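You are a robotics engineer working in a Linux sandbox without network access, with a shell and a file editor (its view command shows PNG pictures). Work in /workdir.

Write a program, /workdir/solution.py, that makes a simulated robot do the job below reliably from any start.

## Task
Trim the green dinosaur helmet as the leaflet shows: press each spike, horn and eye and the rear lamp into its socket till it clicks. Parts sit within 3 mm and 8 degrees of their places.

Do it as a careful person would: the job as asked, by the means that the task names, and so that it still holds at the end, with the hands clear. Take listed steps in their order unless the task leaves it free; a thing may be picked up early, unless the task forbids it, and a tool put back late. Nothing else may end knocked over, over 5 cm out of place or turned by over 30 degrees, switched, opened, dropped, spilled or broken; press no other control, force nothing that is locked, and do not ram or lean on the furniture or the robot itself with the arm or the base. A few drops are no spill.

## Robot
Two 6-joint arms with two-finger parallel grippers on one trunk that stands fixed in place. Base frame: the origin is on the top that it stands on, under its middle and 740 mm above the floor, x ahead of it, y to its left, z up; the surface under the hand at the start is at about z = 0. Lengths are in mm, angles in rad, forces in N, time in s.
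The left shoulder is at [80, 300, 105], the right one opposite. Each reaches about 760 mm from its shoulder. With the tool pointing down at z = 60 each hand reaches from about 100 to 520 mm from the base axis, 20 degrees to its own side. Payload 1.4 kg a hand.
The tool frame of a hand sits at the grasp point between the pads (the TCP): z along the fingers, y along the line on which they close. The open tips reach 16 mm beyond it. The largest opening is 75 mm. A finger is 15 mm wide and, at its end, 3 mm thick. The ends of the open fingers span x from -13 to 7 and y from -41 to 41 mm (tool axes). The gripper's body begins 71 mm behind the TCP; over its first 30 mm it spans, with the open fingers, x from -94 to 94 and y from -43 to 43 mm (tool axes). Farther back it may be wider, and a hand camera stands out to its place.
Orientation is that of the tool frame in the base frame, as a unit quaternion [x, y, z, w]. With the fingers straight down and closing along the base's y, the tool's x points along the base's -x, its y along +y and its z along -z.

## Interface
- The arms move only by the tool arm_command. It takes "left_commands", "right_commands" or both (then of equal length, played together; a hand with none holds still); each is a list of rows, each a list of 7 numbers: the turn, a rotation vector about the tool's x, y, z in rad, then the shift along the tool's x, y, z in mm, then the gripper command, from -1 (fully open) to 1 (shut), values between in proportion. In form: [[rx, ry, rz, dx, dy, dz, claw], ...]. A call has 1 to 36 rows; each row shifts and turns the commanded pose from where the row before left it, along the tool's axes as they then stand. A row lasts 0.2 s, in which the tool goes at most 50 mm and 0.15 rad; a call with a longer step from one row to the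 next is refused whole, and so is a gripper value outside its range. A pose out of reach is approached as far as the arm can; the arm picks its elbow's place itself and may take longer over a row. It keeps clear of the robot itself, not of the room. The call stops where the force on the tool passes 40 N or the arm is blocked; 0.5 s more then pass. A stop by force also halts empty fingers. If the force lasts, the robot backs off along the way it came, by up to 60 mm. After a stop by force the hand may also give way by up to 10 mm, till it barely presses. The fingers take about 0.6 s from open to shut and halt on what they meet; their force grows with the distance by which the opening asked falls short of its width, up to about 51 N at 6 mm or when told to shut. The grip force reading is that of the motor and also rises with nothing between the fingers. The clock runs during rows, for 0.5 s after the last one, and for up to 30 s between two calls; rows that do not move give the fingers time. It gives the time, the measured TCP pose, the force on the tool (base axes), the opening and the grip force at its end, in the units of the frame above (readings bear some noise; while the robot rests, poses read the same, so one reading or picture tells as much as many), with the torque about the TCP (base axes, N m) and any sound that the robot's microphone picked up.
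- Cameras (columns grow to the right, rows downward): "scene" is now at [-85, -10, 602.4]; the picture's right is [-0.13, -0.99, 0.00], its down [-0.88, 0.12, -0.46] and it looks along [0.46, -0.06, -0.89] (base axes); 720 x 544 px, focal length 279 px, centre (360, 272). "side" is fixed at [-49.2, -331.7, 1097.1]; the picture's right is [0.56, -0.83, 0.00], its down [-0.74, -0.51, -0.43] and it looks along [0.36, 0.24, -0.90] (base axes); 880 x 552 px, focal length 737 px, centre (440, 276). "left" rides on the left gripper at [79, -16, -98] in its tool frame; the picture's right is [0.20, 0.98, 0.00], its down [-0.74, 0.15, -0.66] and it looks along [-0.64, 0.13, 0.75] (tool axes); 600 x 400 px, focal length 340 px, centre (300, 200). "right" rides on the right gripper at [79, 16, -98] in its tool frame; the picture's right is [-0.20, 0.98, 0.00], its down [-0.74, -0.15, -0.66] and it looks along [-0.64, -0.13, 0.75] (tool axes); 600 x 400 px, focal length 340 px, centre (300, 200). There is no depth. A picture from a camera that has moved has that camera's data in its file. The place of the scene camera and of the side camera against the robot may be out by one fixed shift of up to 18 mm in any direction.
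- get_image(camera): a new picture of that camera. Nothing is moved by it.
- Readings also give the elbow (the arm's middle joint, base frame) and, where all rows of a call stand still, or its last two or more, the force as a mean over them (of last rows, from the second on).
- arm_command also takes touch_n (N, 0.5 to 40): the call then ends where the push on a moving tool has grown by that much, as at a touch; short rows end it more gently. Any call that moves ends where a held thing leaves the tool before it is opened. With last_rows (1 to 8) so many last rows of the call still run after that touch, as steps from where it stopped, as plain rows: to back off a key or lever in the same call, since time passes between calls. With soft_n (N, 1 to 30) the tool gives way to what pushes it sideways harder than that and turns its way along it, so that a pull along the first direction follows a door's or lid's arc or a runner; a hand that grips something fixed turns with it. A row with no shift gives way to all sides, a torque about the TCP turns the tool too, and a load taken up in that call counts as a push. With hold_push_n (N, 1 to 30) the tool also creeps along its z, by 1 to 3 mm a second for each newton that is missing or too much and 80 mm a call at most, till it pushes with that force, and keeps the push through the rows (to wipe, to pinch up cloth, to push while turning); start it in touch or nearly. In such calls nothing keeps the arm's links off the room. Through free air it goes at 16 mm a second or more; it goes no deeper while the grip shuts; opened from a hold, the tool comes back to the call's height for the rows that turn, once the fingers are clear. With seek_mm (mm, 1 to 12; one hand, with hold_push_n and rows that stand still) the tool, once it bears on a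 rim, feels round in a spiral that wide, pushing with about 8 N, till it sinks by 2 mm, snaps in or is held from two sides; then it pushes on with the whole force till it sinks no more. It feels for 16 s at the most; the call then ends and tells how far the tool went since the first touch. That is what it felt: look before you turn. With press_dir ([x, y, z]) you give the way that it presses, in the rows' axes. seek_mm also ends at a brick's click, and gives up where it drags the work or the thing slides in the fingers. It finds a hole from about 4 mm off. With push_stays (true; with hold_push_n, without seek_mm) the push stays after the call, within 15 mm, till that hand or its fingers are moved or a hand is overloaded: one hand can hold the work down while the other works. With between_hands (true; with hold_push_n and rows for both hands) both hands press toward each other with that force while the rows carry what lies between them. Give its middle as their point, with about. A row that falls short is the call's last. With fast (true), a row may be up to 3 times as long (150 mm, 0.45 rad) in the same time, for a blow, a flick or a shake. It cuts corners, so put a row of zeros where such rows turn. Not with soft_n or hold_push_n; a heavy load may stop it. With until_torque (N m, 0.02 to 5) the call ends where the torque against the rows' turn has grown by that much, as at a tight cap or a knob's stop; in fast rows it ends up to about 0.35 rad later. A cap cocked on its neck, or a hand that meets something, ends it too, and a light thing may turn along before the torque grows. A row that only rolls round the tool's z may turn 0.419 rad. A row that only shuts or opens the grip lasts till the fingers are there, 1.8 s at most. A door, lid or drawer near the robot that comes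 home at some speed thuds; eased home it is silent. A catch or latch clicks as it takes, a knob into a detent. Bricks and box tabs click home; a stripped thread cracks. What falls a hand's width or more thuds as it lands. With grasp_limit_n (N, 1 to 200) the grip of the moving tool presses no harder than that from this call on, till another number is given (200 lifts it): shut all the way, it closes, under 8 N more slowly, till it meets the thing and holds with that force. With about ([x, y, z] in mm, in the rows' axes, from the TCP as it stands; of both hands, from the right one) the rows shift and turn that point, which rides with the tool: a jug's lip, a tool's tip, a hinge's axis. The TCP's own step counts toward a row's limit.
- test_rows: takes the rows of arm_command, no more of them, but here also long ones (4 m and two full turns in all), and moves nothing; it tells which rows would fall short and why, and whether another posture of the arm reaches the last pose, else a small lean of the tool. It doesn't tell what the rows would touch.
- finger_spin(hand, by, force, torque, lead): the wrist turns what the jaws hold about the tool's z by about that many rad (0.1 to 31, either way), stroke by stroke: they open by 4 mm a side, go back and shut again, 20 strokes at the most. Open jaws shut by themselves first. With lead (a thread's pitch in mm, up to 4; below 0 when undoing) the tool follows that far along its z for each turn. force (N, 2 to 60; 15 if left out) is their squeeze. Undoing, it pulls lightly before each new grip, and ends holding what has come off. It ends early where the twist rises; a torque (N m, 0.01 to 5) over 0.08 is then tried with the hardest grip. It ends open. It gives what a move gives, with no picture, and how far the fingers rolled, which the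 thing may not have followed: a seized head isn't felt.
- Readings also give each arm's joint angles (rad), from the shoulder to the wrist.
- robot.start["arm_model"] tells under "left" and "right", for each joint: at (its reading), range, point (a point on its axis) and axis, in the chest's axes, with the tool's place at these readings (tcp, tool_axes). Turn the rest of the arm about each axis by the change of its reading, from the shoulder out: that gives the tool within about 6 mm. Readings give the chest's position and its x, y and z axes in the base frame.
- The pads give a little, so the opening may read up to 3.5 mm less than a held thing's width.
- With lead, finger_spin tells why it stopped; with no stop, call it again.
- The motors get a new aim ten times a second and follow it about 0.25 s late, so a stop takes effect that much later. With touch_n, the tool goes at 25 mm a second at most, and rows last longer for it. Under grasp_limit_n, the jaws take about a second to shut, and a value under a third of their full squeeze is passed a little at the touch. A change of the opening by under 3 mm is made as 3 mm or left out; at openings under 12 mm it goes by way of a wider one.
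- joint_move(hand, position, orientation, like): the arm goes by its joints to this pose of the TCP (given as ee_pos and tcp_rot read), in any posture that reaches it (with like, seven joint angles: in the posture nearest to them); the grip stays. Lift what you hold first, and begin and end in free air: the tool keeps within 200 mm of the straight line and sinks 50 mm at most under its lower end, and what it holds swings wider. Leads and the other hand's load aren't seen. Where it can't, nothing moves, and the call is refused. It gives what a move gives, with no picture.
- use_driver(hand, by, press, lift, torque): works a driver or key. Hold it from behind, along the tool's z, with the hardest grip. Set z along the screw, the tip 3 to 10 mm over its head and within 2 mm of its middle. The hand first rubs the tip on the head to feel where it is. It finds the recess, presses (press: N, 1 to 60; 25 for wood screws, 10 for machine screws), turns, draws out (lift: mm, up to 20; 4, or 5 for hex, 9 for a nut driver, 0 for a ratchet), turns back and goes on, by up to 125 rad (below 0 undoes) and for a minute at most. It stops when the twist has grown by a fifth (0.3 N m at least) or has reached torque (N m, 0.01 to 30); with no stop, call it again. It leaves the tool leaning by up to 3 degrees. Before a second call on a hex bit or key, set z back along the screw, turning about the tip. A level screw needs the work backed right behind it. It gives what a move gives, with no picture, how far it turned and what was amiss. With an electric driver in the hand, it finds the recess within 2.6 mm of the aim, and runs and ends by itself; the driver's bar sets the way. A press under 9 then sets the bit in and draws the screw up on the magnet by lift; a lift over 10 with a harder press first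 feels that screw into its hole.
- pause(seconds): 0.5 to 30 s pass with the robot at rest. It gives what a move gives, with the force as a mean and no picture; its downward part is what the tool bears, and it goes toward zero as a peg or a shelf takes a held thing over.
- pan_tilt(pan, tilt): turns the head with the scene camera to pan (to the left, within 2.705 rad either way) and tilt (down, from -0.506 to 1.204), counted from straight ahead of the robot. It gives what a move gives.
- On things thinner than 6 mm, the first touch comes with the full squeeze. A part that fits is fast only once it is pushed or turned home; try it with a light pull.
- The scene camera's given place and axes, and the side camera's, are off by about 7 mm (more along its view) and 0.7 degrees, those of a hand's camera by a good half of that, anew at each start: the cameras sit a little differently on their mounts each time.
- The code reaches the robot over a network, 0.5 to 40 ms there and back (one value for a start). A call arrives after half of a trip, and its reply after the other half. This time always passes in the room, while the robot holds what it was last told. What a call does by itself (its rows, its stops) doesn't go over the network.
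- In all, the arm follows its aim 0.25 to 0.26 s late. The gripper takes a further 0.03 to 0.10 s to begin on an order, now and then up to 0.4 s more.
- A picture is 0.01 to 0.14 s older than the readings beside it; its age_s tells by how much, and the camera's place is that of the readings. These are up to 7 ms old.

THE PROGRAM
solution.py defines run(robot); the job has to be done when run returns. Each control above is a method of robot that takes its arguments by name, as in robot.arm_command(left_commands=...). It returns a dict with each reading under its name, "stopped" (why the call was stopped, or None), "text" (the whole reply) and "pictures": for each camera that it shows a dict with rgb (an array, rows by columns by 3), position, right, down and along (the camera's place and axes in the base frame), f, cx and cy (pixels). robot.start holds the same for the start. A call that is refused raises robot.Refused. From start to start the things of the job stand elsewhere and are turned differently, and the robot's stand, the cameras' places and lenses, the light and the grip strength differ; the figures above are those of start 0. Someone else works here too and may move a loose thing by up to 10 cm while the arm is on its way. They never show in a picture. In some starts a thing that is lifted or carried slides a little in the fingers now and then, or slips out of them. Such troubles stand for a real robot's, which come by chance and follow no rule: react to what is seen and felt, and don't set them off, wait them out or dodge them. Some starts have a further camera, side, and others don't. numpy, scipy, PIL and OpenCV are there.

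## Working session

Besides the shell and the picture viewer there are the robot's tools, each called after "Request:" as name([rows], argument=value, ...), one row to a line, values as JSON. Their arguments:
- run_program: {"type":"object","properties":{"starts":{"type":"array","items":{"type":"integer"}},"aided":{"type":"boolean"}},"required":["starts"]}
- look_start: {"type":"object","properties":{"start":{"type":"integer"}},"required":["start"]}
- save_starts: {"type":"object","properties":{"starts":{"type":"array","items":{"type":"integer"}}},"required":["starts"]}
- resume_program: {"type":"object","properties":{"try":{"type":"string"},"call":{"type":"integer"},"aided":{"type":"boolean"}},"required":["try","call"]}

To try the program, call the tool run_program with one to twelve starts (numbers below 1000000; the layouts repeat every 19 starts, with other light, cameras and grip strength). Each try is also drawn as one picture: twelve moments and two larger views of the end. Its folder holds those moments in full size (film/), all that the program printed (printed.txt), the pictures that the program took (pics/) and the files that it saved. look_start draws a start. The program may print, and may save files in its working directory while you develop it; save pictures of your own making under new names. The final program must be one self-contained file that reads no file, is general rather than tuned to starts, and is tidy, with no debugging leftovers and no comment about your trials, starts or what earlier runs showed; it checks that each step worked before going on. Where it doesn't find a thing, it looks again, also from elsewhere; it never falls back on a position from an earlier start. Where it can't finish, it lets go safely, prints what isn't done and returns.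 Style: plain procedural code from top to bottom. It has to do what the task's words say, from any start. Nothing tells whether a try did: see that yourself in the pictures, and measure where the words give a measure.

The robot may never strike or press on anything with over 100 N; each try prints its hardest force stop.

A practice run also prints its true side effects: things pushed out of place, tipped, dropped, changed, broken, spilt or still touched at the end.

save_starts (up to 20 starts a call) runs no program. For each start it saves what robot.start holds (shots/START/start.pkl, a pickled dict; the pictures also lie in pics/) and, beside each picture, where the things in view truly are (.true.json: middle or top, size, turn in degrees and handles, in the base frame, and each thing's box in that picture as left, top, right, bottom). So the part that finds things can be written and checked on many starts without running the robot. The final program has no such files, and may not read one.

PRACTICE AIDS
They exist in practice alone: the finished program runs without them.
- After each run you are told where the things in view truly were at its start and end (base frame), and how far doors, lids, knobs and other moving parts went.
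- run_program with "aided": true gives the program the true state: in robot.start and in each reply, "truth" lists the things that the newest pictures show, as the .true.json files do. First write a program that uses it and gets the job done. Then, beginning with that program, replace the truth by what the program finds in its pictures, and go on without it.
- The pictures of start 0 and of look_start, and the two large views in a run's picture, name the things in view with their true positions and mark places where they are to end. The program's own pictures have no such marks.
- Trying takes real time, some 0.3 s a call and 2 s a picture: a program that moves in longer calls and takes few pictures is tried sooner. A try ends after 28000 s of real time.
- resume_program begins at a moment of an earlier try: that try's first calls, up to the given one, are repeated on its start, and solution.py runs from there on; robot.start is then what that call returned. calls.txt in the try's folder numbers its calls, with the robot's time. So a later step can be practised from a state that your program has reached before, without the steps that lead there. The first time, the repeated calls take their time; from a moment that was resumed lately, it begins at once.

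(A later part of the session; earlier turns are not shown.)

```bash
cd /workdir; cat > dev/tr.sh <<'E'
#!/bin/bash
# tr.sh 016_0 from to [grep pattern]
awk -v a=$2 -v b=$3 '{n=substr($2,2)+0} n>=a&&n<=b' /workdir/runs/${1/_/_start}/trace.txt | grep -E "${4:-.}" | grep -v PRINT | cut -c7-${W:-175} | sed 's/  */ /g; s/\[ /[/g'
E
chmod +x dev/tr.sh; dev/tr.sh 016_0 640 705 "exam|SET|insp|PICK|search"; dev/tr.sh 016_0 705 750; dev/tr.sh 016_0 750 900 "TAP|HEARD|STOP"
```

```text
#650 examine horn 0.34 [285.3 158.6 26.9] ov192
#650 examine eye 0.27 [20.8 115.9 14.9] ov193
#650 examine eye 0.33 [21.7 210.5 14.9] ov194
#650 examine eye 0.28 [113.4 188.2 13.6] ov195
#650 SETBACK a horn is not where it was
#653 search [295.0 165.0 24.0]
#653 examine eye 0.26 [408.4 78.0 27.7] ov196
#653 examine horn 0.43 [296.3 236.6 29.0] ov197
#655 search [325.0 105.0 24.0]
#655 examine eye 0.22 [419.7 67.3 27.7] ov198
#655 examine horn 0.41 [279.9 246.7 26.7] ov199
#655 examine horn 0.49 [49.0 233.7 9.4] ov200
#655 examine horn 0.46 [86.9 208.6 9.1] ov201
#657 search [355.0 225.0 24.0]
#657 examine eye 0.21 [420.1 67.1 27.7] ov202
#657 examine horn 0.40 [282.5 248.3 26.6] ov203
#657 examine horn 0.54 [426.6 253.4 27.4] ov204
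#657 examine horn 0.51 [49.3 232.1 12.3] ov205
#659 search [325.0 60.0 24.0]
#659 examine eye 0.21 [419.2 67.0 27.7] ov206
#659 examine horn 0.40 [282.4 248.3 26.6] ov207
#659 examine horn 0.49 [425.7 252.4 27.1] ov208
#659 examine eye 0.19 [306.9 58.0 27.7] ov209
#661 search [400.0 90.0 24.0]
#661 examine horn 0.37 [433.5 57.2 30.1] ov210
#661 examine horn 0.39 [282.7 253.3 27.1] ov211
#661 examine horn 0.51 [48.8 233.4 9.0] ov212
#661 examine eye 0.19 [307.2 56.4 27.7] ov213
#663 search [340.0 300.0 24.0]
#663 examine horn 0.34 [433.6 57.4 30.1] ov214
#663 examine horn 0.44 [55.1 233.8 12.3] ov215
#663 examine horn 0.37 [283.4 252.6 27.1] ov216
#663 examine horn 0.51 [48.7 233.5 9.0] ov217
#666 search [160.0 -60.0 24.0]
#666 examine horn 0.40 [433.9 56.5 30.3] ov218
#666 examine horn 0.46 [50.2 235.3 9.1] ov219
#666 examine horn 0.39 [286.9 247.8 26.4] ov220
#666 examine horn 0.53 [51.7 231.9 12.0] ov221
#669 search [400.0 135.0 24.0]
#669 examine horn 0.50 [51.1 236.1 9.2] ov222
#669 examine horn 0.48 [98.1 268.6 11.2] ov223
#669 examine horn 0.43 [440.1 263.5 27.3] ov224
#669 examine horn 0.41 [314.3 250.6 28.8] ov225
#672 search [340.0 -330.0 24.0]
#672 examine eye 0.16 [90.4 -345.8 11.0] ov226
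#672 examine horn 0.52 [50.9 237.1 9.1] ov227
#672 examine eye 0.27 [81.8 266.6 13.6] ov228
#672 examine horn 0.40 [436.3 60.3 29.0] ov229
#674 search [100.0 -615.0 24.0]
#674 examine eye 0.18 [84.5 -349.1 9.7] ov230
#674 examine horn 0.49 [54.7 246.2 9.2] ov231
#674 examine horn 0.48 [98.3 268.7 11.1] ov232
#674 examine horn 0.40 [435.6 54.5 27.4] ov233
#675 SETBACK a place is out of sight of both hands
#677 search [340.0 -555.0 24.0]
#677 examine horn 0.91 [386.5 -582.4 9.4] ov234
#681 examine horn 0.87 [387.6 -582.4 9.7] ov235
#681 inspect horn [387.6 -582.4 9.7] tilt 90 moved [1.1 0.1 0.2]
#681 PICK horn right w19 p100 c0.0 ->T 5.9 [188.3 126.8 9.4]
#705 examine horn 0.87 [188.2 123.3 9.3] ov240
#705 inspect horn [188.2 123.3 9.3] tilt 90 moved [0.3 -0.6 -1.2]
#705 PICK horn left w19 p65 c0.0 ->S 1.5 [333.2 -165.2 122.1]
#705 examine horn 0.87 [188.2 123.3 9.3] ov240
#705 inspect horn [188.2 123.3 9.3] tilt 90 moved [0.3 -0.6 -1.2]
#705 PICK horn left w19 p65 c0.0 ->S 1.5 [333.2 -165.2 122.1]
#708 anchor blue 0.66/86 hand [0.7 -0.9 -0.2][-1.1 2.8 0.7] thing 
#708 anchor cream 0.89/81 hand [0.0 -0.0 0.0][-0.0 -0.2 0.0] thing [-0.3 0.5 -0.2][0.0 2.8 0.1] ov241
#710 anchor blue 0.61/52 hand [-0.4 -0.1 0.3][0.3 -1.5 0.7] thing 
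#710 anchor cream 0.77/96 hand [-0.1 -0.2 -0.4][-0.8 0.9 -0.2] thing [-0.3 0.5 0.3][0.5 -0.3 0.2] ov242
#714 settle 4 0.4
#717 held 0.86/59 w17.7 change [0.0 -0.9 0.0][-0.0 -0.4 -1.8] vs plan [0.0 -0.9 0.0][0.3 -0.4 -1.6] ov243
#717 DELIVER horn left w19 p65 c0.0 ->S 1.4 [333.2 -165.2 122.1]
#720 anchor green 0.73/239 hand [0.7 0.1 0.5][-1.3 1.5 0.3] thing 
#720 held 0.87/58 w17.7 change [-0.2 0.2 0.2][-0.8 0.3 1.0] vs plan [-0.2 -0.6 0.3][-0.5 -0.0 -0.5] ov244
#722 anchor green 0.70/367 hand [-0.3 -0.3 0.3][-0.7 -1.1 -0.2] thing 
#722 held 0.88/36 w17.7 change [-0.3 -0.5 0.6][0.2 0.3 -0.2] vs plan [-0.4 -1.1 0.8][-0.3 0.2 -0.7] ov245
#726 settle 4 1.8
#728 anchor green 0.71/435 hand [-0.4 0.1 -0.1][-0.5 -0.4 0.5] thing 
#728 held 0.91/29 w17.7 change [0.4 -0.1 -0.7][-0.4 -0.3 0.2] vs plan [-0.1 -1.2 0.1][-0.7 -0.1 -0.5] ov246
#728 TAP from [0.0 -0.0 5.0] read [2.4 -1.6 -1.6] seen [2.9 -2.4 -0.5]
#730 anchor green 0.71/387 hand [-0.4 0.1 0.2][2.4 1.3 1.2] thing 
#730 held 0.86/58 w17.7 change [-0.1 0.4 0.0][0.1 0.0 -0.0] vs plan [-0.1 -0.7 0.2][-0.5 -0.1 -0.5] ov247
#734 settle 4 0.7
#736 anchor green 0.67/452 hand [-0.2 -0.0 -0.4][-2.9 -1.4 -0.4] thing 
#736 held 0.90/29 w17.7 change [0.0 -0.8 -0.0][-0.1 -0.0 0.1] vs plan [-0.1 -1.6 0.2][-0.7 -0.1 -0.5] ov248
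#736 TAP from [-1.2 1.0 4.8] read [1.0 -0.1 -1.7] seen [2.1 -3.0 -0.3]
#738 anchor green 0.71/379 hand [-0.2 -0.1 -0.2][0.0 -0.0 0.2] thing 
#738 held 0.83/56 w17.7 change [-0.1 1.3 0.0][-0.0 0.1 0.0] vs plan [-0.2 -0.2 0.2][-0.7 -0.0 -0.5] ov249
#742 settle 4 4.0
#744 anchor green 0.64/505 hand [-0.1 -0.0 -0.3][-2.8 -1.6 -0.2] thing 
#744 held 0.89/29 w17.7 change [0.1 -1.2 0.0][0.4 -0.1 -0.6] vs plan [-0.1 -1.5 0.2][-0.3 -0.1 -1.1] ov250
#744 TAP from [-2.0 2.2 4.7] read [-0.8 2.8 -4.6] seen [-0.5 -0.2 -3.3]
#746 anchor green 0.71/390 hand [0.0 -0.0 0.4][0.3 -0.9 -0.5] thing 
#746 held 0.82/56 w17.7 change [-0.0 1.2 -0.1][-0.4 0.1 0.6] vs plan [-0.1 -0.3 0.1][-0.7 -0.0 -0.4] ov251
#748 settle 2 0.7
#750 anchor green 0.64/514 hand [-0.0 0.1 -0.3][-2.6 -1.5 0.1] thing 
#750 held 0.83/29 w17.7 change [-0.0 -1.2 0.2][-0.4 -0.0 -0.3] vs plan [-0.1 -1.4 0.3][-1.1 -0.0 -0.7] ov252
#750 TAP from [-0.3 2.7 4.6] read [-0.6 2.3 -6.7] seen [0.1 -0.2 -4.6]
#750 TAP from [-0.3 2.7 4.6] read [-0.6 2.3 -6.7] seen [0.1 -0.2 -4.6]
#756 TAP from [0.8 3.0 4.6] read [1.0 1.8 -1.5] seen [2.2 -1.0 -0.5]
#762 TAP from [-3.8 2.6 4.6] read [-4.1 2.8 -2.1] seen [-3.9 -0.6 -0.4]
#770 TAP from [1.2 3.6 4.6] read [2.5 4.6 -1.5] seen [2.9 2.2 -0.4]
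#778 TAP from [-3.1 2.5 4.6] read [-1.6 2.6 -5.2] seen [-0.3 0.0 -4.1]
#786 TAP from [0.7 2.9 4.6] read [1.7 2.4 -2.1] seen [3.0 -1.4 -0.4]
#792 TAP from [-4.0 3.2 4.6] read [-4.2 4.2 -1.6] seen [-3.8 1.6 -0.4]
#801 TAP from [0.0 0.0 5.0] read [0.3 -0.3 -6.2] seen [-0.1 0.0 -5.0]
#809 TAP from [1.5 -0.0 5.0] read [3.4 -0.4 -1.5] seen [5.0 -3.6 -0.2]
#814 TAP from [0.3 1.2 4.9] read [-0.7 2.4 -5.0] seen [0.2 -0.0 -4.1]
#820 TAP from [-3.1 1.2 4.9] read [-2.7 1.0 -2.4] seen [-2.1 -1.9 -0.6]
#828 TAP from [1.2 2.0 4.7] read [2.7 1.7 -1.6] seen [3.2 -1.2 -0.5]
#836 TAP from [-3.7 2.5 4.7] read [-3.3 4.0 -1.6] seen [-2.9 1.3 -0.5]
#841 TAP from [0.9 2.4 4.6] read [1.5 2.3 -1.4] seen [1.9 -0.9 -0.6]
#849 TAP from [-3.6 2.0 4.6] read [-1.9 2.6 -3.2] seen [-1.0 -0.1 -2.2]
#854 TAP from [0.8 2.8 4.4] read [0.9 4.9 -1.5] seen [1.5 2.1 -0.5]
#862 TAP from [1.7 2.2 4.4] read [2.0 3.3 -1.2] seen [2.7 0.3 -0.5]
#894 TAP from [0.0 0.0 5.0] read [1.8 -0.1 -7.7] seen [1.9 0.3 -7.0]
#898 HEARD ['heard: snap']
#898 STOP stopped in row 3 (left hand): the arm was blocked; the commanded pose is now the measured one
```

```bash
cd /workdir; wc -l src/*; cat src/s92_handle.py src/s93_job.py
```

```text
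  164 src/s1_geometry.py
  175 src/s2_shapes.py
  102 src/s3_room.py
  259 src/s4_motion.py
  159 src/s5_plan.py
  101 src/s6_views.py
  154 src/s7_match.py
   57 src/s8_calibrate.py
  197 src/s90_fixtures.py
  203 src/s91_parts.py
  208 src/s92_handle.py
   82 src/s93_job.py
 1861 total


# ---------------------------------------------------------------- picking up
# arm.in_hand is the held part's pose in the tool's frame as last seen; arm.gripped is what it was when the fingers shut.

HELD_SPREAD = spread((0.015, 0.05, 0.015), (1.6, 0.3, 1.6))


def glide(cell, arm, goal, pace=6.0, free=True):
    """Move straight to a tool pose that is near."""
    T = tool_pose(arm)
    path = joints_for(arm, nudged(T, np.linspace(0, 1, 9)[1:, None] * step_between(T, goal)))
    if np.isnan(path).any():
        raise Setback('a pose is out of reach')
    follow(cell, arm, path, pace, free)


def settle(cell, arm, goal):
    """Glide to a pose and make up for the joints that stuck; gives what is left to go."""
    for _ in range(4):
        glide(cell, arm, goal)
        miss = norm(step_between(tool_pose(arm), goal)[3:])
        if miss < 1.1:
            break
    return miss


def anchor(cell, arm, view, thing, least_score):
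    """Fit a thing in a close view and shift the arm's foot so that the hand stands to it as it is seen to.

    Gives whether the thing was there, or None where the view can't tell.
    """
    before, found = view.C, fit(view, thing, cell.random, 700)
    if found.count < 25:
        return None
    if found.score > least_score:
        adopt(view, thing, found)
        correction = view.C @ inv(before)
        arm.base, view.hand.T = correction @ arm.base, correction @ view.hand.T
    return bool(found.score > least_score)


def close_look(cell, arm, fixtures, doubt=1.0):
    """A view that is placed by those of the fixtures that it shows."""
    view = look(cell, arm)
    view.cov, view.placed = view.cov + doubt ** 2 * spread(0.008, 2.0), False
    for thing in fixtures:
        trim = [part for part in cell.parts if part.socket is not None and thing is cell.helmet]
        known = body(thing.shape, thing.T, spread(0.001, 0.3), stands_for=thing, trim=trim)
        view.placed |= bool(anchor(cell, arm, view, known, 0.33 if len(fixtures) == 1 else 0.45))
    return view


def between_pads(arm, in_hand):
    """The nearest pose in the hand that the pads allow: they square a part up, but it may slide along them."""
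    planned = inv(arm.held.kind.grips.T[arm.grip])
    return nudged(planned, step_between(planned, in_hand) * (0, 1, 0, 1, 0, 1))


def check_hold(arm):
    if not -4.5 < arm.opening - arm.held.kind.grips.width[arm.grip] < 2.0:
        raise Setback(f'the {arm.name} hand does not hold the {arm.held.kind.name} squarely')


def see_held(cell, arm, view):
    """Measure how the part sits in the hand; if it is not about where it was gripped, it has slid."""
    check_hold(arm)
    part, turn = arm.held, block_diag(*[view.hand.T[:3, :3]] * 2)
    own, fits = Record(**{**vars(view), 'cov': spread(0.002, 0.4)}), []
    for doubt in (1.0, 2.5, 5.0):
        cov = spread((1, doubt, 1), (doubt, 1, doubt)) @ HELD_SPREAD
        part.T, part.cov = view.hand.T @ arm.gripped, turn @ cov @ turn.T
        fits.append(fit(own, part, cell.random, int(500 * doubt)))
        if fits[-1].score > 0.62 or fits[-1].count < 15:
            break
    best = int(np.argmax([found.score - 0.08 * k for k, found in enumerate(fits)]))
    if fits[best].score > 0.42:
        arm.in_hand = inv(view.hand.T) @ fits[best].T
        arm.gripped = between_pads(arm, arm.in_hand) if best else arm.gripped
    part.T = view.hand.T @ arm.in_hand


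def widest_opening(cell, arm, part, tool, width):
    """As much room for the part as its neighbours leave."""
    q, obstacles = joints_for(arm, tool), surroundings(cell, part)
    gaps = [gap for gap in (8.0, 6.5, 5.0) if clearance(*arm_balls(arm, q, grip_balls(arm, width, gap)), obstacles) > 2]
    return width + 2 * max(gaps + [FINGER_GAP])


def pick(cell, plan):
    arm, part, grips = plan.arm, plan.part, plan.part.kind.grips
    part.T, grip, width = plan.start, grips.T[plan.grip], grips.width[plan.grip]
    park(cell, other_arm(cell, arm))
    opening = widest_opening(cell, arm, part, part.T @ grip, width)
    above = way_out(arm, part.T @ grip, EZ, hand_balls(arm.side, opening), obstacles_for(cell, arm))
    travel(cell, arm, shifted(part.T @ grip, np.clip(4.0 * (len(above) - 1), HOVER, 48.0) * EZ), opening=opening)
    part.cov, part.checked = spread((0.025, 0.025, 0.06), (2.5, 2.5, 0.7)), False
    if anchor(cell, arm, close_look(cell, arm, cell.trays), part, 0.45) is not False:
        glide(cell, arm, shifted(part.T @ grip, 13.0 * EZ))
        seen = anchor(cell, arm, close_look(cell, arm, cell.trays), part, 0.42) is not False
    else:
        seen = False
    if not seen:
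        raise Setback(f'the {part.kind.name} is not where it was')
    if settle(cell, arm, part.T @ grip) > 4.5:
        raise Setback(f'the fingers do not get down beside the {part.kind.name}')
    in_hand = inv(tool_pose(arm)) @ part.T
    arm.held, arm.grip, arm.failures = part, plan.grip, 0
    arm.gripped = arm.in_hand = between_pads(arm, in_hand)
    set_opening(cell, arm, 0.0)
    check_hold(arm)
    glide(cell, arm, shifted(tool_pose(arm), HOVER * EZ), 8.0)
    see_held(cell, arm, look(cell, arm))


# ---------------------------------------------------------------- putting in

def peg_end(arm, goal):
    """Where the end of the held part's peg is, in the frame of its goal."""
    return apply(inv(goal) @ tool_pose(arm) @ arm.in_hand, -PEG * EZ)


def tool_for(arm, goal, place):
    """Tool pose that brings the end of the peg to that place in the frame of its goal."""
    return goal @ pose(p=place + PEG * EZ) @ inv(arm.in_hand)


def see_landing(cell, arm, holder, goal):
    """Where the peg has got to. An arm that presses on something bends, so its readings don't tell."""
    base, view = arm.base, close_look(cell, arm, [holder], doubt=1.8)
    see_held(cell, arm, view)
    landing = peg_end(arm, goal) + (0.0 if view.placed else 1.5) * EZ
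    arm.base = base
    return landing


def enter(cell, arm, holder, goal):
    """Lower the peg into its hole; gives how far it still has to go.

    A picture leaves the peg's place unsure, above all along the line of sight. The errors are samples of that
    doubt; each landing on the rim tells how high the rim is and where the hole is not.
    """
    see_held(cell, arm, close_look(cell, arm, [holder]))
    glide(cell, arm, tool_for(arm, goal, 8.0 * EZ))
    sight = unit((inv(goal) @ tool_pose(arm) @ camera_mount(arm.side, arm.errors))[:3, 3])
    errors = cell.random.normal(0, 0.8, (2000, 3)) + 2.2 * cell.random.standard_t(5, (2000, 1)) * sight
    spots = grid(*[np.arange(-7, 7.1, 0.5)] * 2, (0,))
    hits = np.exp(-0.5 * (norm(spots[:, None, :2] + errors[:, :2]) / 1.2) ** 2)
    chances, drift = np.ones(len(errors)), np.zeros(3)
    for _ in range(10):
        see_held(cell, arm, close_look(cell, arm, [holder]))
        aim, rim = spots[np.argmax(hits @ chances)], -np.average(errors[:, 2], weights=chances)
        settle(cell, arm, tool_for(arm, goal, aim - drift + (rim + 5.0) * EZ))
        glide(cell, arm, tool_for(arm, goal, aim - drift + (rim - 9.0) * EZ), 5.0, free=False)
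        landing = see_landing(cell, arm, holder, goal)
        if cell.clicked or landing[2] < rim - 5.5:
            return landing[2] - rim + PEG
        truly = landing + errors
        chances *= (np.exp(-0.5 * (truly[:, 2] / 0.8) ** 2) + 0.02) * (1 - 0.85 * np.exp(-norm(truly[:, :2]) ** 2 / 2))
        drift += 0.4 * np.clip(landing - aim, -3, 3) * (1, 1, 0)
        glide(cell, arm, tool_for(arm, goal, aim - drift + (landing[2] + 7.0) * EZ))
    raise Setback('the peg did not find its hole')


def push(cell, arm, T, point, up, forces):
    """From the tool pose T, press against up with more and more force until something clicks; then ease off."""
    q = joints_for(arm, T)
    free = arm.aim + readings_for(arm, q) - arm.q
    for force in forces:
        if not cell.clicked:
            send(cell, arm, np.linspace(arm.aim, free + push_angles(arm, q, point, -force * up), 4)[1:])
    send(cell, arm, np.linspace(arm.aim, free, 4)[1:])


def let_go(cell, arm, up):
    """Open the hand and draw it off the part."""
    part, tool = arm.held, tool_pose(arm)
    part.T, part.cov = tool @ arm.in_hand, RESTING_SPREAD
    set_opening(cell, arm, widest_opening(cell, arm, part, tool, max(arm.opening + 1, part.kind.grips.width[arm.grip])))
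    arm.held = None
    glide(cell, arm, shifted(tool, HOVER * up))


def deliver(cell, plan):
    arm, part, goal, holder, up = plan.arm, plan.part, plan.goal, plan.station.holder, plan.station.up
    park(cell, other_arm(cell, arm))
    travel(cell, arm, shifted(goal, HOVER * up) @ inv(arm.in_hand), up)
    arm.failures, cell.clicked = arm.failures + 1, False
    if holder is None:
        see_held(cell, arm, close_look(cell, arm, cell.trays + [cell.helmet]))
        glide(cell, arm, shifted(goal, 5.0 * EZ) @ inv(arm.in_hand))
        glide(cell, arm, shifted(goal, -3.0 * EZ) @ inv(arm.in_hand), 3.0, free=False)
        let_go(cell, arm, up)
        return
    rest = enter(cell, arm, holder, goal)
    seated = shifted(tool_pose(arm), -rest * up)
    if plan.station.socket is None:
        glide(cell, arm, shifted(seated, -2.0 * up), 3.0, free=False)
    else:
        push(cell, arm, seated, goal[:3, 3], up, (8, 14, 18, 22, 26, 30))
        if not cell.clicked:
            glide(cell, arm, shifted(seated, HOVER * up))
            raise Setback(f'the {part.kind.name} did not click')
    part.socket = plan.station.socket
    try:
        let_go(cell, arm, up)
    finally:
        part.T, part.checked = goal, True


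# ---------------------------------------------------------------- the job

def open_sockets(cell, kind):
    return [socket for socket in cell.sockets
            if socket.kind is kind and not any(part.socket is socket for part in cell.parts)]


def loose_parts(cell, kind=None):
    return [part for part in cell.parts if part.socket is None and kind in (None, part.kind)]


def next_pair(cell, kind):
    """The part to fit next and its socket, from the pairing that is the cheapest in all."""
    lost = [part for part in lost_parts(cell) if part.last_place is not None or part.kind is kind]
    if lost:
        search(cell, lost, near=lost[0].last_place)
    parts, sockets = [part for part in loose_parts(cell, kind) if part.T is not None], open_sockets(cell, kind)
    if not parts:
        raise Setback(f'a {kind.name} was not found')
    if len(sockets) == 1:
        return parts[0], sockets[0]
    costs = np.array([[getattr(plan_transfer(cell, part, socket), 'cost', 40.0) for socket in sockets] for part in parts])
    p, s = np.unravel_index(np.argmin(1.01 * costs + costs[::-1, ::-1] * (len(parts) - 1)), costs.shape)
    return parts[p], sockets[s]


def move_part(cell, part, socket):
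    """Bring a part one station nearer to its socket or, with none, out of the way."""
    if all(arm.held is not part for arm in cell.arms):
        if not part.checked:
            inspect(cell, part)
        plan = plan_transfer(cell, part, socket)
        if plan is None:
            raise Setback(f'no way to grip the {part.kind.name}')
        pick(cell, plan)
    plan = plan_transfer(cell, part, socket) or plan_transfer(cell, part, None)
    if plan is None:
        raise Setback(f'nowhere to put the {part.kind.name}')
    deliver(cell, plan)


def recover(cell):
    """After a setback: give up a part that is gone from the hand or held askew."""
    for arm in cell.arms:
        if arm.held is not None:
            try:
                check_hold(arm)
            except Setback:
                let_go(cell, arm, arm.way_up)


def fit_kind(cell, kind):
    """Fit all parts of a kind; gives whether that was done."""
    cell.setbacks, part, socket = 0, None, None
    for _ in range(30):
        try:
            recover(cell)
            if part is None or part.socket is not None or part.T is None:
                part, socket = next_pair(cell, kind)
            move_part(cell, part, socket)
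        except Setback as setback:
            print('Trying again:', setback)
            cell.setbacks += 1
        if not open_sockets(cell, kind):
            return True
        if cell.setbacks > 7:
            break
    return False


def run(robot):
    cell = Record(robot=robot, arms=[new_arm(name, robot.start) for name in SIDES], fixtures=[], clicked=False,
                  setbacks=0, random=np.random.default_rng(0),
                  sockets=[Record(kind=kind, T=T @ pose(p=SEAT * EZ)) for kind, T in STEPS],
                  parts=[body(kind.shape, None, kind=kind, socket=None, last_place=None) for kind, _ in STEPS])
    survey(cell)
    for kind in KINDS:
        fit_kind(cell, kind)
    for arm in cell.arms:
        park(cell, arm)
```

```bash
cd /workdir; cat src/s4_motion.py src/s5_plan.py
```

```text
# ---------------------------------------------------------------- the arms as they truly stand
# arm.q is the reading and arm.aim what the motors were told. arm.errors holds the joints' offsets, the step of the
# camera on its mount, the joints' sag and the step of the arm's foot. A close picture may shift arm.base further,
# which then holds until the arm travels on. A joint comes to rest short of its aim by arm.droop, and by arm.drag
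# against the way that it last went; both are learnt from every free move.

PARK = np.array([-0.6, -0.35, 1.55, 1.0, np.pi / 2, 0.0])
JOINT_LEVERS = np.array([420.0, 440.0, 360.0, 260.0, 190.0, 130.0])
USUAL_DRAG = np.radians([0.23, 0.53, 0.5, 0.42, 0.35, 0.35])
ERRORS_USUAL = np.r_[np.zeros(12), 0, 0.0006, 0.002, 0.011, 0.008, 0, np.zeros(6)]
ERRORS_SPREAD = np.r_[0.012, [0.025] * 2, [0.035] * 3, [0.0035] * 3, 4, 3, 5, 1e-6, 0.0004, 0.001, [0.004] * 3,
                      [0.005] * 3, 7, 5, 4]
ROOM, HEADROOM = 16.0, 42.0


def new_arm(name, reply):
    arm = Record(name=name, side=SIDES[name], base=mounted(SIDES[name]).base, aim=None, claw=-1.0, way_up=EZ,
                 errors=ERRORS_USUAL, errors_cov=np.diag(ERRORS_SPREAD ** 2), sights=[], held=None,
                 droop=np.zeros(6), drag=USUAL_DRAG)
    take_reading(arm, reply)
    return arm


def take_reading(arm, reply):
    """The tool's pose reads more steadily than the joints do, so it is used to sharpen them."""
    q, chain = np.delete(np.array(reply[arm.name + '_joint angles'], float), 2), mounted(arm.side)
    read = pose(Rotation.from_quat(reply[arm.name + '_tcp_rot']).as_matrix(), reply[arm.name + '_ee_pos'])
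    scale = np.repeat((1.0, 0.01), 3)
    slopes = np.r_[scale[:, None] * jacobian(chain, q), np.eye(6)]
    arm.q = q + np.linalg.pinv(slopes)[:, :6] @ (scale * step_between(forward(chain, q)[0], read))
    arm.opening = reply[arm.name + '_grip_width']


def gravity_torques(side, q):
    """Rough torque of the arm's own weight about each joint, in N m."""
    T, links = forward(mounted(side), q)
    shoulder, elbow, bend, wrist = np.moveaxis(links, -2, 0)
    masses = [(1.3, (shoulder + elbow) / 2), (1.3, (elbow + bend) / 2), (0.7, (bend + wrist) / 2),
              (0.7, apply(T, (-40, 0, -100)))]
    swing = rot(EZ, -side * q[..., 0])
    lean_axis = side * (swing @ rot(EY, q[..., 1:4].sum(-1) - np.pi))[..., 0]
    joints = [(shoulder, swing[..., 1], 0), (elbow, swing[..., 1], 1), (bend, swing[..., 1], 2),
              (wrist, lean_axis, 3), (wrist, -side * T[..., :3, 2], 3)]
    torques = [sum(0.00981 * mass * (np.cross(middle - point, -EZ) * axis).sum(-1) for mass, middle in masses[first:])
               for point, axis, first in joints]
    return np.stack([0 * torques[0]] + torques, -1)


def joint_errors(side, q, errors):
    return errors[..., :6] + errors[..., 12:18] * gravity_torques(side, q)


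def calibrated_base(side, errors):
    return nudged(mounted(side).base, errors[..., 18:])


def true_joints(arm):
    return arm.q + joint_errors(arm.side, arm.q, arm.errors)


def tool_pose(arm):
    return forward(arm, true_joints(arm))[0]


def readings_for(arm, q):
    return q - joint_errors(arm.side, q - arm.errors[:6], arm.errors)


def joint_margin(arm, q):
    q = readings_for(arm, q)
    return np.nan_to_num(np.minimum(q - JOINT_LOW, JOINT_HIGH - q).min(-1), nan=-1.0)


def joints_for(arm, T):
    """True joint angles for a tool pose, kept within the joints' ranges."""
    q = inverse(arm, T)
    errors = q - readings_for(arm, q)
    return np.clip(q, JOINT_LOW + errors + 0.025, JOINT_HIGH + errors - 0.025)


def tool_balls(arm):
    """The balls of the hand as it is now, with what it holds."""
    balls = hand_balls(arm.side, arm.opening)
    if arm.held is None:
        return balls
    points = apply(arm.in_hand, arm.held.kind.probes)
    return np.r_[balls, np.c_[points, np.full(len(points), 1.0)]]


# ---------------------------------------------------------------- moving

def note(cell, reply):
    for arm in cell.arms:
        take_reading(arm, reply)
    cell.clicked = cell.clicked or 'snap' in reply['text'] or 'click' in reply['text']
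    return reply


def call(cell, control, **arguments):
    try:
        return note(cell, getattr(cell.robot, control)(**arguments))
    except cell.robot.Refused as refusal:
        raise Setback(f'{control} was refused: {refusal}') from None


def take_up(cell, arm):
    """Make the motors' aim known by aiming at where the arm is."""
    q = np.clip(arm.q + arm.droop, JOINT_LOW + 0.015, JOINT_HIGH - 0.015)
    T = forward(mounted(arm.side), q)[0]
    call(cell, 'joint_move', hand=arm.name, position=T[:3, 3].tolist(), like=np.insert(q, 2, 0).tolist(),
         orientation=Rotation.from_matrix(T[:3, :3]).as_quat().tolist())
    arm.aim = q


def send(cell, arm, aims, **options):
    """Lead the motors through these joint aims, one a row; a step that is too long for a row is split."""
    if arm.aim is None:
        take_up(cell, arm)
    aims = np.r_[[arm.aim], np.clip(aims, JOINT_LOW + 0.015, JOINT_HIGH - 0.015)]
    while True:
        poses = forward(mounted(arm.side), aims)[0]
        steps = inv(poses[:-1]) @ poses[1:]
        rows = np.c_[rotvec(steps[:, :3, :3]), steps[:, :3, 3], np.full(len(steps), arm.claw)]
        long = np.flatnonzero((norm(rows[:, :3]) > 0.147) | (norm(rows[:, 3:6]) > 49))
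        if not len(long):
            break
        aims = np.insert(aims, long + 1, (aims[long] + aims[long + 1]) / 2, axis=0)
    for first in range(0, len(rows), 36):
        reply = call(cell, 'arm_command', **{arm.name + '_commands': rows[first:first + 36].tolist()}, **options)
        trouble = reply['stopped'] or 'out of reach' in reply['text'] and 'a row was out of reach'
        arm.aim = None if trouble else aims[:first + 37][-1]
        if trouble:
            raise Setback(f'the {arm.name} arm was stopped: {trouble}')


def in_rows(arm, path, pace):
    """Thin a dense joint path out to one point a row, with at most the given steps and gentle ends."""
    poses = forward(arm, path)[0]
    moves = step_between(poses[:-1], poses[1:])
    lengths = np.maximum(norm(moves[:, 3:]), 350 * norm(moves[:, :3])) + 1e-9
    along = np.r_[0, np.cumsum(lengths)]
    pace = np.broadcast_to(pace, along.shape).copy()
    pace[[0, -1]] = np.minimum(pace[[0, -1]], 6.0)
    pace = np.sqrt((pace ** 2 + 30 * abs(along[:, None] - along)).min(1))
    rows = np.r_[0, np.cumsum(lengths * 2 / (pace[:-1] + pace[1:]))]
    marks = np.linspace(0, rows[-1], int(rows[-1]) + 2)[1:]
    return np.stack([np.interp(marks, rows, joint) for joint in path.T], 1)


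def follow(cell, arm, path, pace, free=True):
    """Move through true joint angles, leading each joint by as much as its friction holds it back."""
    if arm.aim is None:
        take_up(cell, arm)
    pace = np.broadcast_to(pace, len(path))
    goals = in_rows(arm, np.r_[[arm.q], readings_for(arm, path)], np.r_[pace[0], pace])
    aims, reached, ways, strain = [arm.aim], arm.q, np.zeros(6), arm.aim - arm.q - arm.droop
    for goal in goals:
        moving = abs(goal - reached) * JOINT_LEVERS > 0.35
        ways, reached = np.where(moving, np.sign(goal - reached), ways), np.where(moving, goal, reached)
        drag = np.clip(ways * strain, arm.drag, arm.drag + 0.006 * (len(goals) == 1))
        aims.append(np.where(moving, goal + arm.droop + ways * drag, aims[-1]))
    send(cell, arm, aims[1:])
    if free and norm((reached - arm.q) * JOINT_LEVERS) > 18:
        arm.aim = None
        raise Setback(f'something holds the {arm.name} arm back')
    if free:
        surprise = np.clip(ways * (arm.aim - arm.q - arm.droop) - arm.drag, -0.01, 0.01)
        surprise = np.where(ways * (reached - arm.q) > 0, np.maximum(surprise, 0), surprise) * abs(ways)
        arm.droop, arm.drag = arm.droop + 0.22 * ways * surprise, np.maximum(arm.drag + 0.05 * surprise, 0.002)


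def joint_line(a, b):
    return np.linspace(a, b, int(norm((b - a) * JOINT_LEVERS) / 10) + 2)[1:]


def height_of(arm, q, balls):
    return clearance(*arm_balls(arm, q, balls), [], far=200.0)


def way_out(arm, T, up, balls, obstacles):
    """Joint path from a pose straight along up till there is room all round, and for unknown parts below."""
    path = joints_for(arm, shifted(T, np.arange(0, 100, 4.0)[:, None] * up))
    path = path[np.cumsum(np.isnan(path).any(1)) == 0]
    if not len(path):
        raise Setback('a pose is out of reach')
    gaps = arm_clearance(arm, path, balls, obstacles)
    usable = np.cumsum(gaps < min(gaps[0], 0.0) - 3.0) == 0
    room = np.minimum(gaps, ROOM + 4) + 0.2 * np.minimum(height_of(arm, path, balls), HEADROOM + ROOM + 4)
    return path[:np.argmax(room - 1e3 * ~usable) + 1]


def way_between(cell, arm, start, goal, balls, obstacles):
    """Short joint path between two free postures, by way of raised and random ones."""
    need = min(ROOM, *arm_clearance(arm, np.array([start, goal]), balls, obstacles)) - 1.5
    floor = min(HEADROOM, height_of(arm, np.array([start, goal]), balls).min() - need - 1.5)
    ends = forward(arm, np.array([start, goal]))[0]
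    raised = joints_for(arm, shifted(ends[:, None], np.array([40, 90, 160, 250])[:, None] * EZ)).reshape(-1, 6)
    folded = [np.r_[end[0], lift, PARK[2:4], end[4:]]
              for end in (start, (start + goal) / 2, goal) for lift in (-0.35, 0.1)]
    nodes = np.r_[[start, goal], raised, folded]
    for extra in (0, 40, 120):
        between = start + cell.random.uniform(0, 1, (extra, 1)) * (goal - start)
        nodes = np.r_[nodes, between + cell.random.normal((0, -0.3, 0, -0.1, 0, 0), 0.35, (extra, 6))]
        nodes = nodes[(joint_margin(arm, nodes) > 0.025) | (np.arange(len(nodes)) < 2)]
        nodes = nodes[arm_clearance(arm, nodes, balls, obstacles, ROOM, floor) > need]
        lengths = norm((nodes[:, None] - nodes) * JOINT_LEVERS) + 30
        checked = set()
        for _ in range(150):
            previous = shortest_path(lengths, indices=0, return_predecessors=True)[1]
            if previous[1] < 0:
                break
            stops = [1]
            while stops[0] != 0:
                stops.insert(0, previous[stops[0]])
            for a, b in set(zip(stops, stops[1:])) - checked:
                checked.add((a, b))
                if arm_clearance(arm, joint_line(nodes[a], nodes[b]), balls, obstacles, ROOM, floor).min() < need:
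                    lengths[a, b] = lengths[b, a] = np.inf
            if all(np.isfinite(lengths[a, b]) for a, b in zip(stops, stops[1:])):
                return np.vstack([joint_line(nodes[a], nodes[b]) for a, b in zip(stops, stops[1:])])
    raise Setback(f'no free way for the {arm.name} arm')


def obstacles_for(cell, arm):
    other = other_arm(cell, arm)
    return surroundings(cell, arm.held) + [arm_body(other, true_joints(other), 20.0)]


def travel(cell, arm, goal, up=EZ, opening=None):
    """Move to a tool pose round all obstacles, leaving along arm.way_up and arriving against up."""
    obstacles, balls = obstacles_for(cell, arm), tool_balls(arm)
    if opening is not None:
        balls = np.r_[balls, hand_balls(arm.side, opening)[:2 * len(FINGER_BALLS)]]
    leaving = way_out(arm, tool_pose(arm), arm.way_up, balls, obstacles)
    if len(leaving) > 1:
        follow(cell, arm, leaving, np.clip(1.3 * arm_clearance(arm, leaving, balls, obstacles), 9.0, 30.0))
    arm.base = calibrated_base(arm.side, arm.errors)
    arriving = way_out(arm, goal, up, balls, obstacles)[::-1]
    path = np.r_[way_between(cell, arm, true_joints(arm), arriving[0], balls, obstacles), arriving]
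    arm.way_up, arm.claw = up, arm.claw if opening is None else claw_for(opening)
    follow(cell, arm, path, np.clip(1.3 * arm_clearance(arm, path, balls, obstacles), 9.0, 42.0))


def park(cell, arm):
    if norm((true_joints(arm) - PARK) * JOINT_LEVERS) > 60:
        travel(cell, arm, forward(arm, PARK)[0])


def claw_for(opening):
    return float(np.clip(1 - opening / 37.5, -1, 1))


def set_opening(cell, arm, opening):
    arm.claw = claw_for(opening)
    if arm.aim is None:
        take_up(cell, arm)
    send(cell, arm, [arm.aim])


# ---------------------------------------------------------------- grips and regrips
# A grip is a tool pose in the part's frame. A station is a place where a part rests: a socket, a hole of a tray
# or a spot on the table. A part that can't go straight to its socket is gripped anew at stations on the way.

JOINT_STIFFNESS = np.array([80.0, 80.0, 80.0, 10.0, 10.0, 10.0]) * 1000
FINGER_GAP, HOVER, PUSH = 3.5, 24.0, 22.0
PITCHES = np.radians(np.r_[np.arange(-60, 91, 5), np.arange(100, 300, 10)])


def pad_cost(faces, local):
    """How poorly a pad covers a face whose points lie like that in the tool's frame."""
    x, _, z = local.T
    inside = (z > 0) & (z < 16) & (x < FINGER_FRONT) & (x > np.maximum(finger_section(z)[0], -13))
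    share = inside.sum() / min(len(x), 44)
    if share < (0.45 if faces.firm else 0.33):
        return np.inf
    return 2.5 * max(1 - share, 0) + abs(faces.face[inside, 0].mean()) / 5


def grips_of(kind):
    """Grips all round each closing axis; a positive pitch swings the camera toward the peg."""
    grips, asides = [], np.arange(-10, 9, 1.5)
    for faces, pitch, depth in itertools.product(kind.pinches, PITCHES, np.arange(2, 24, 2.5)):
        R, points = rot(EY, -pitch) @ DOWN, np.insert(faces.face, 1, 0, axis=1)
        shifts = grid(asides, (0,), (depth,))
        tools = pose(faces.R) @ pose(R, points.mean(0) - shifts @ R.T)
        costs = np.array([pad_cost(faces, (points - points.mean(0)) @ R + shift) for shift in shifts])
        costs += abs(asides + 2) / 50
        above_foot = (apply(tools, FINGER_BALLS[:, :3])[..., 2] - FINGER_BALLS[:, 3]).min(1) > 0.4
        for k in {costs.argmin(), np.argmin(costs + 9 * ~above_foot)}:
            if costs[k] < np.inf:
                grips.append((tools[k], faces.width, costs[k], pitch, faces.firm))
    return Record(**dict(zip(('T', 'width', 'cost', 'pitch', 'firm'), map(np.array, zip(*grips)))))


def resting(kind, R, place):
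    """Pose of a part that rests in that attitude on a level surface, its middle over the place."""
    middle = R @ (0, 0, (kind.height - PEG) / 2)
    return pose(R, place - np.array([middle[0], middle[1], (corners(kind.shape) @ R[2]).min()]))


def push_angles(arm, q, point, force):
    """How far the joints have to be asked beyond q to press at that point with that force."""
    moment = np.cross(point - forward(arm, q)[0][..., :3, 3], force)
    wrench = np.concatenate([moment, np.broadcast_to(force, moment.shape)], -1)
    return (wrench[..., None, :] @ jacobian(arm, q))[..., 0, :] / JOINT_STIFFNESS


def grip_balls(arm, width, gap=FINGER_GAP):
    """The hand with its fingers both open and shut on that width."""
    return np.r_[hand_balls(arm.side, width + 2 * gap), hand_balls(arm.side, width)[:2 * len(FINGER_BALLS)]]


def station(kind, T, holder=None, up=EZ, toll=0.0, socket=None):
    turns = 24 if kind.round else 2
    return Record(poses=T @ pose(rot(EZ, np.arange(turns) * 2 * np.pi / turns)), holder=holder, up=up, toll=toll,
                  socket=socket)


def station_costs(arm, grips, chosen, stations, obstacles):
    """Cost of each chosen grip at each station and in each of its equivalent poses; infinite where it can't be."""
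    poses, up = np.array([s.poses for s in stations]), np.array([s.up for s in stations])
    costs = np.full((len(stations), len(grips.T), poses.shape[1]), np.inf, np.float32)
    lowest = grips.T[chosen] @ np.array([(84, 0, -105, 1), (-82, 0, -60, 1), (1.5, 0, 15, 1), (0, 0, -1, 0)]).T
    index = np.argwhere((np.einsum('spi,gik->sgpk', poses[..., 2, :], lowest) > (21, 15, 1, -0.2)).all(-1))
    index[:, 1] = np.flatnonzero(chosen)[index[:, 1]]
    tools = poses[index[:, 0], index[:, 2]] @ grips.T[index[:, 1]]
    q = np.stack([inverse(arm, tools), inverse(arm, shifted(tools, HOVER * up[index[:, 0]]))], 1)
    margin = joint_margin(arm, q).min(1) + grips.leeway[index[:, 1]] / 100
    for width in np.unique(grips.width):
        keep = np.flatnonzero((margin > 0.03) & (grips.width[index[:, 1]] == width))
        balls, gap = grip_balls(arm, width), np.full(len(keep), 6.0)
        for level in (0, 1):
            gap = np.minimum(gap, clearance(*arm_balls(arm, q[keep, level], balls), obstacles, far=6.0))
            free = gap + grips.leeway[index[keep, 1]] > 0
            keep, gap = keep[free], gap[free]
        slack, joints = margin[keep], q[keep, 0]
        if stations[0].socket is not None and len(keep):
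            pressed = joints + push_angles(arm, joints, poses[0, 0, :3, 3], -PUSH * up[0])
            slack = np.minimum(slack, joint_margin(arm, pressed) + 0.03)
        cost = 0.8 * (1 - gap / 6) ** 2 + 1.5 * np.maximum(1 - slack / 0.2, 0) ** 2
        cost += 0.3 * (joints[:, 4] - np.pi / 2) ** 2 + np.maximum(1.0 - joints[:, 2], 0)
        costs[tuple(index[keep].T)] = np.where(slack > 0.02, cost, np.inf)
    return costs


def hole_stations(cell, part):
    """The free large holes of the trays, with the part turned in several ways."""
    others = [other.T[:3, 3] for other in cell.parts if other is not part and other.T is not None] + [(0, 0, 0)]
    yaws = [0.0] if part.kind.round else np.arange(12) * np.pi / 12
    return [station(part.kind, tray.T @ pose(rot(EZ, yaw), hole), tray, toll=2.0)
            for tray in cell.trays for hole in tray.holes for yaw in yaws
            if norm(others - apply(tray.T, hole)).min() > 35]


def table_stations(cell, part):
    """Open spots on the table, with the part lying in several directions."""
    spots, obstacles = grid(np.arange(140, 520, 20), np.arange(-640, 420, 20), (0,)), surroundings(cell, part)
    room = np.min([clearance(spots[:, None] + z * EZ, 0.0, obstacles, far=90, floor=-90) for z in (8, 150)], 0)
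    favourites = np.array([(190, 0), (190, -140), (200, 130), (330, 300), (500, 100), (230, -560), (480, -100)])
    chosen = np.unique(np.argmax(room - 0.25 * norm(spots[:, :2] - favourites[:, None]), 1))
    return [station(part.kind, resting(part.kind, rot(EZ, yaw) @ R, spot), toll=4.0 if part.kind.round else 2.5)
            for spot in spots[chosen[room[chosen] > 50]] for R in part.kind.lying for yaw in np.arange(12) * np.pi / 6]


def grips_for(cell, part, obstacles):
    """A part's grips and, for each arm, what they cost to take now; after setbacks the choice is varied."""
    if part.kind.grips is None:
        part.kind.grips = grips_of(part.kind)
    grips = Record(**{name: values.copy() for name, values in vars(part.kind.grips).items()})
    grips.cost += cell.random.uniform(0, 0.5 * min(cell.setbacks, 4), len(grips.T))
    (grips.leeway, grips.failed), start = np.zeros((2, len(grips.T))), station(part.kind, part.T)
    first = np.full((2, len(grips.T), len(start.poses)), np.inf)
    for a, arm in enumerate(cell.arms):
        if arm.held is part:
            grips.T[arm.grip], grips.leeway[arm.grip], first[a, arm.grip] = inv(arm.in_hand), 2.0, 0.0
            grips.failed[arm.grip] = 2.0 * arm.failures ** 2
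        elif other_arm(cell, arm).held is not part:
            first[a] = station_costs(arm, grips, grips.cost < np.inf, [start], obstacles)[0]
    return grips, start, first


def plan_transfer(cell, part, socket, ignored=()):
    """The first leg of the cheapest way to bring a part into the socket or, with none, to any free station."""
    obstacles = [thing for thing in surroundings(cell, part) if not any(thing is other for other in ignored)]
    grips, start, first = grips_for(cell, part, obstacles)
    if first.min() == np.inf:
        return None
    tiers = [(lambda: hole_stations(cell, part), abs(grips.pitch) < 1.1, 7.0),
             (lambda: table_stations(cell, part), grips.cost < np.inf, np.inf)]
    if socket is not None:
        goal = station(part.kind, seat_of(cell, socket), cell.helmet, seat_of(cell, socket)[:3, 2], socket=socket)
        tiers.insert(0, (lambda: [goal], grips.firm, 3.0))
    stations, costs = [], np.zeros((2, 0) + first.shape[1:], np.float32)
    for more, chosen, good_enough in tiers:
        new = more()
        if not new:
            continue
        stations += new
        costs = np.concatenate([costs, [station_costs(arm, grips, chosen, new, obstacles) for arm in cell.arms]], 1)
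        best, tolls = costs.min(-1), np.array([s.toll for s in stations])
        final = np.array([s.socket is socket for s in stations])
        best[:, final] += 0 if socket is None else 0.6 * (grips.pitch - 0.45) ** 2 + grips.cost + grips.failed
        remaining = np.where(final, tolls, np.inf)
        for _ in range(3):
            onward = (best + remaining[:, None]).min(1) + grips.cost
            remaining = tolls + np.where(final, 0, (best + onward[:, None]).min((0, 2)))
        total = best + remaining[:, None] + (first.min(-1) + grips.cost)[:, None]
        if total.min() < good_enough:
            a, s, g = np.unravel_index(total.argmin(), total.shape)
            return Record(part=part, arm=cell.arms[a], grip=g, cost=total.min(), station=stations[s],
                          start=start.poses[first[a, g].argmin()], goal=stations[s].poses[costs[a, s, g].argmin()])
    return None


def seat_of(cell, socket):
    return cell.helmet.T @ socket.T
```

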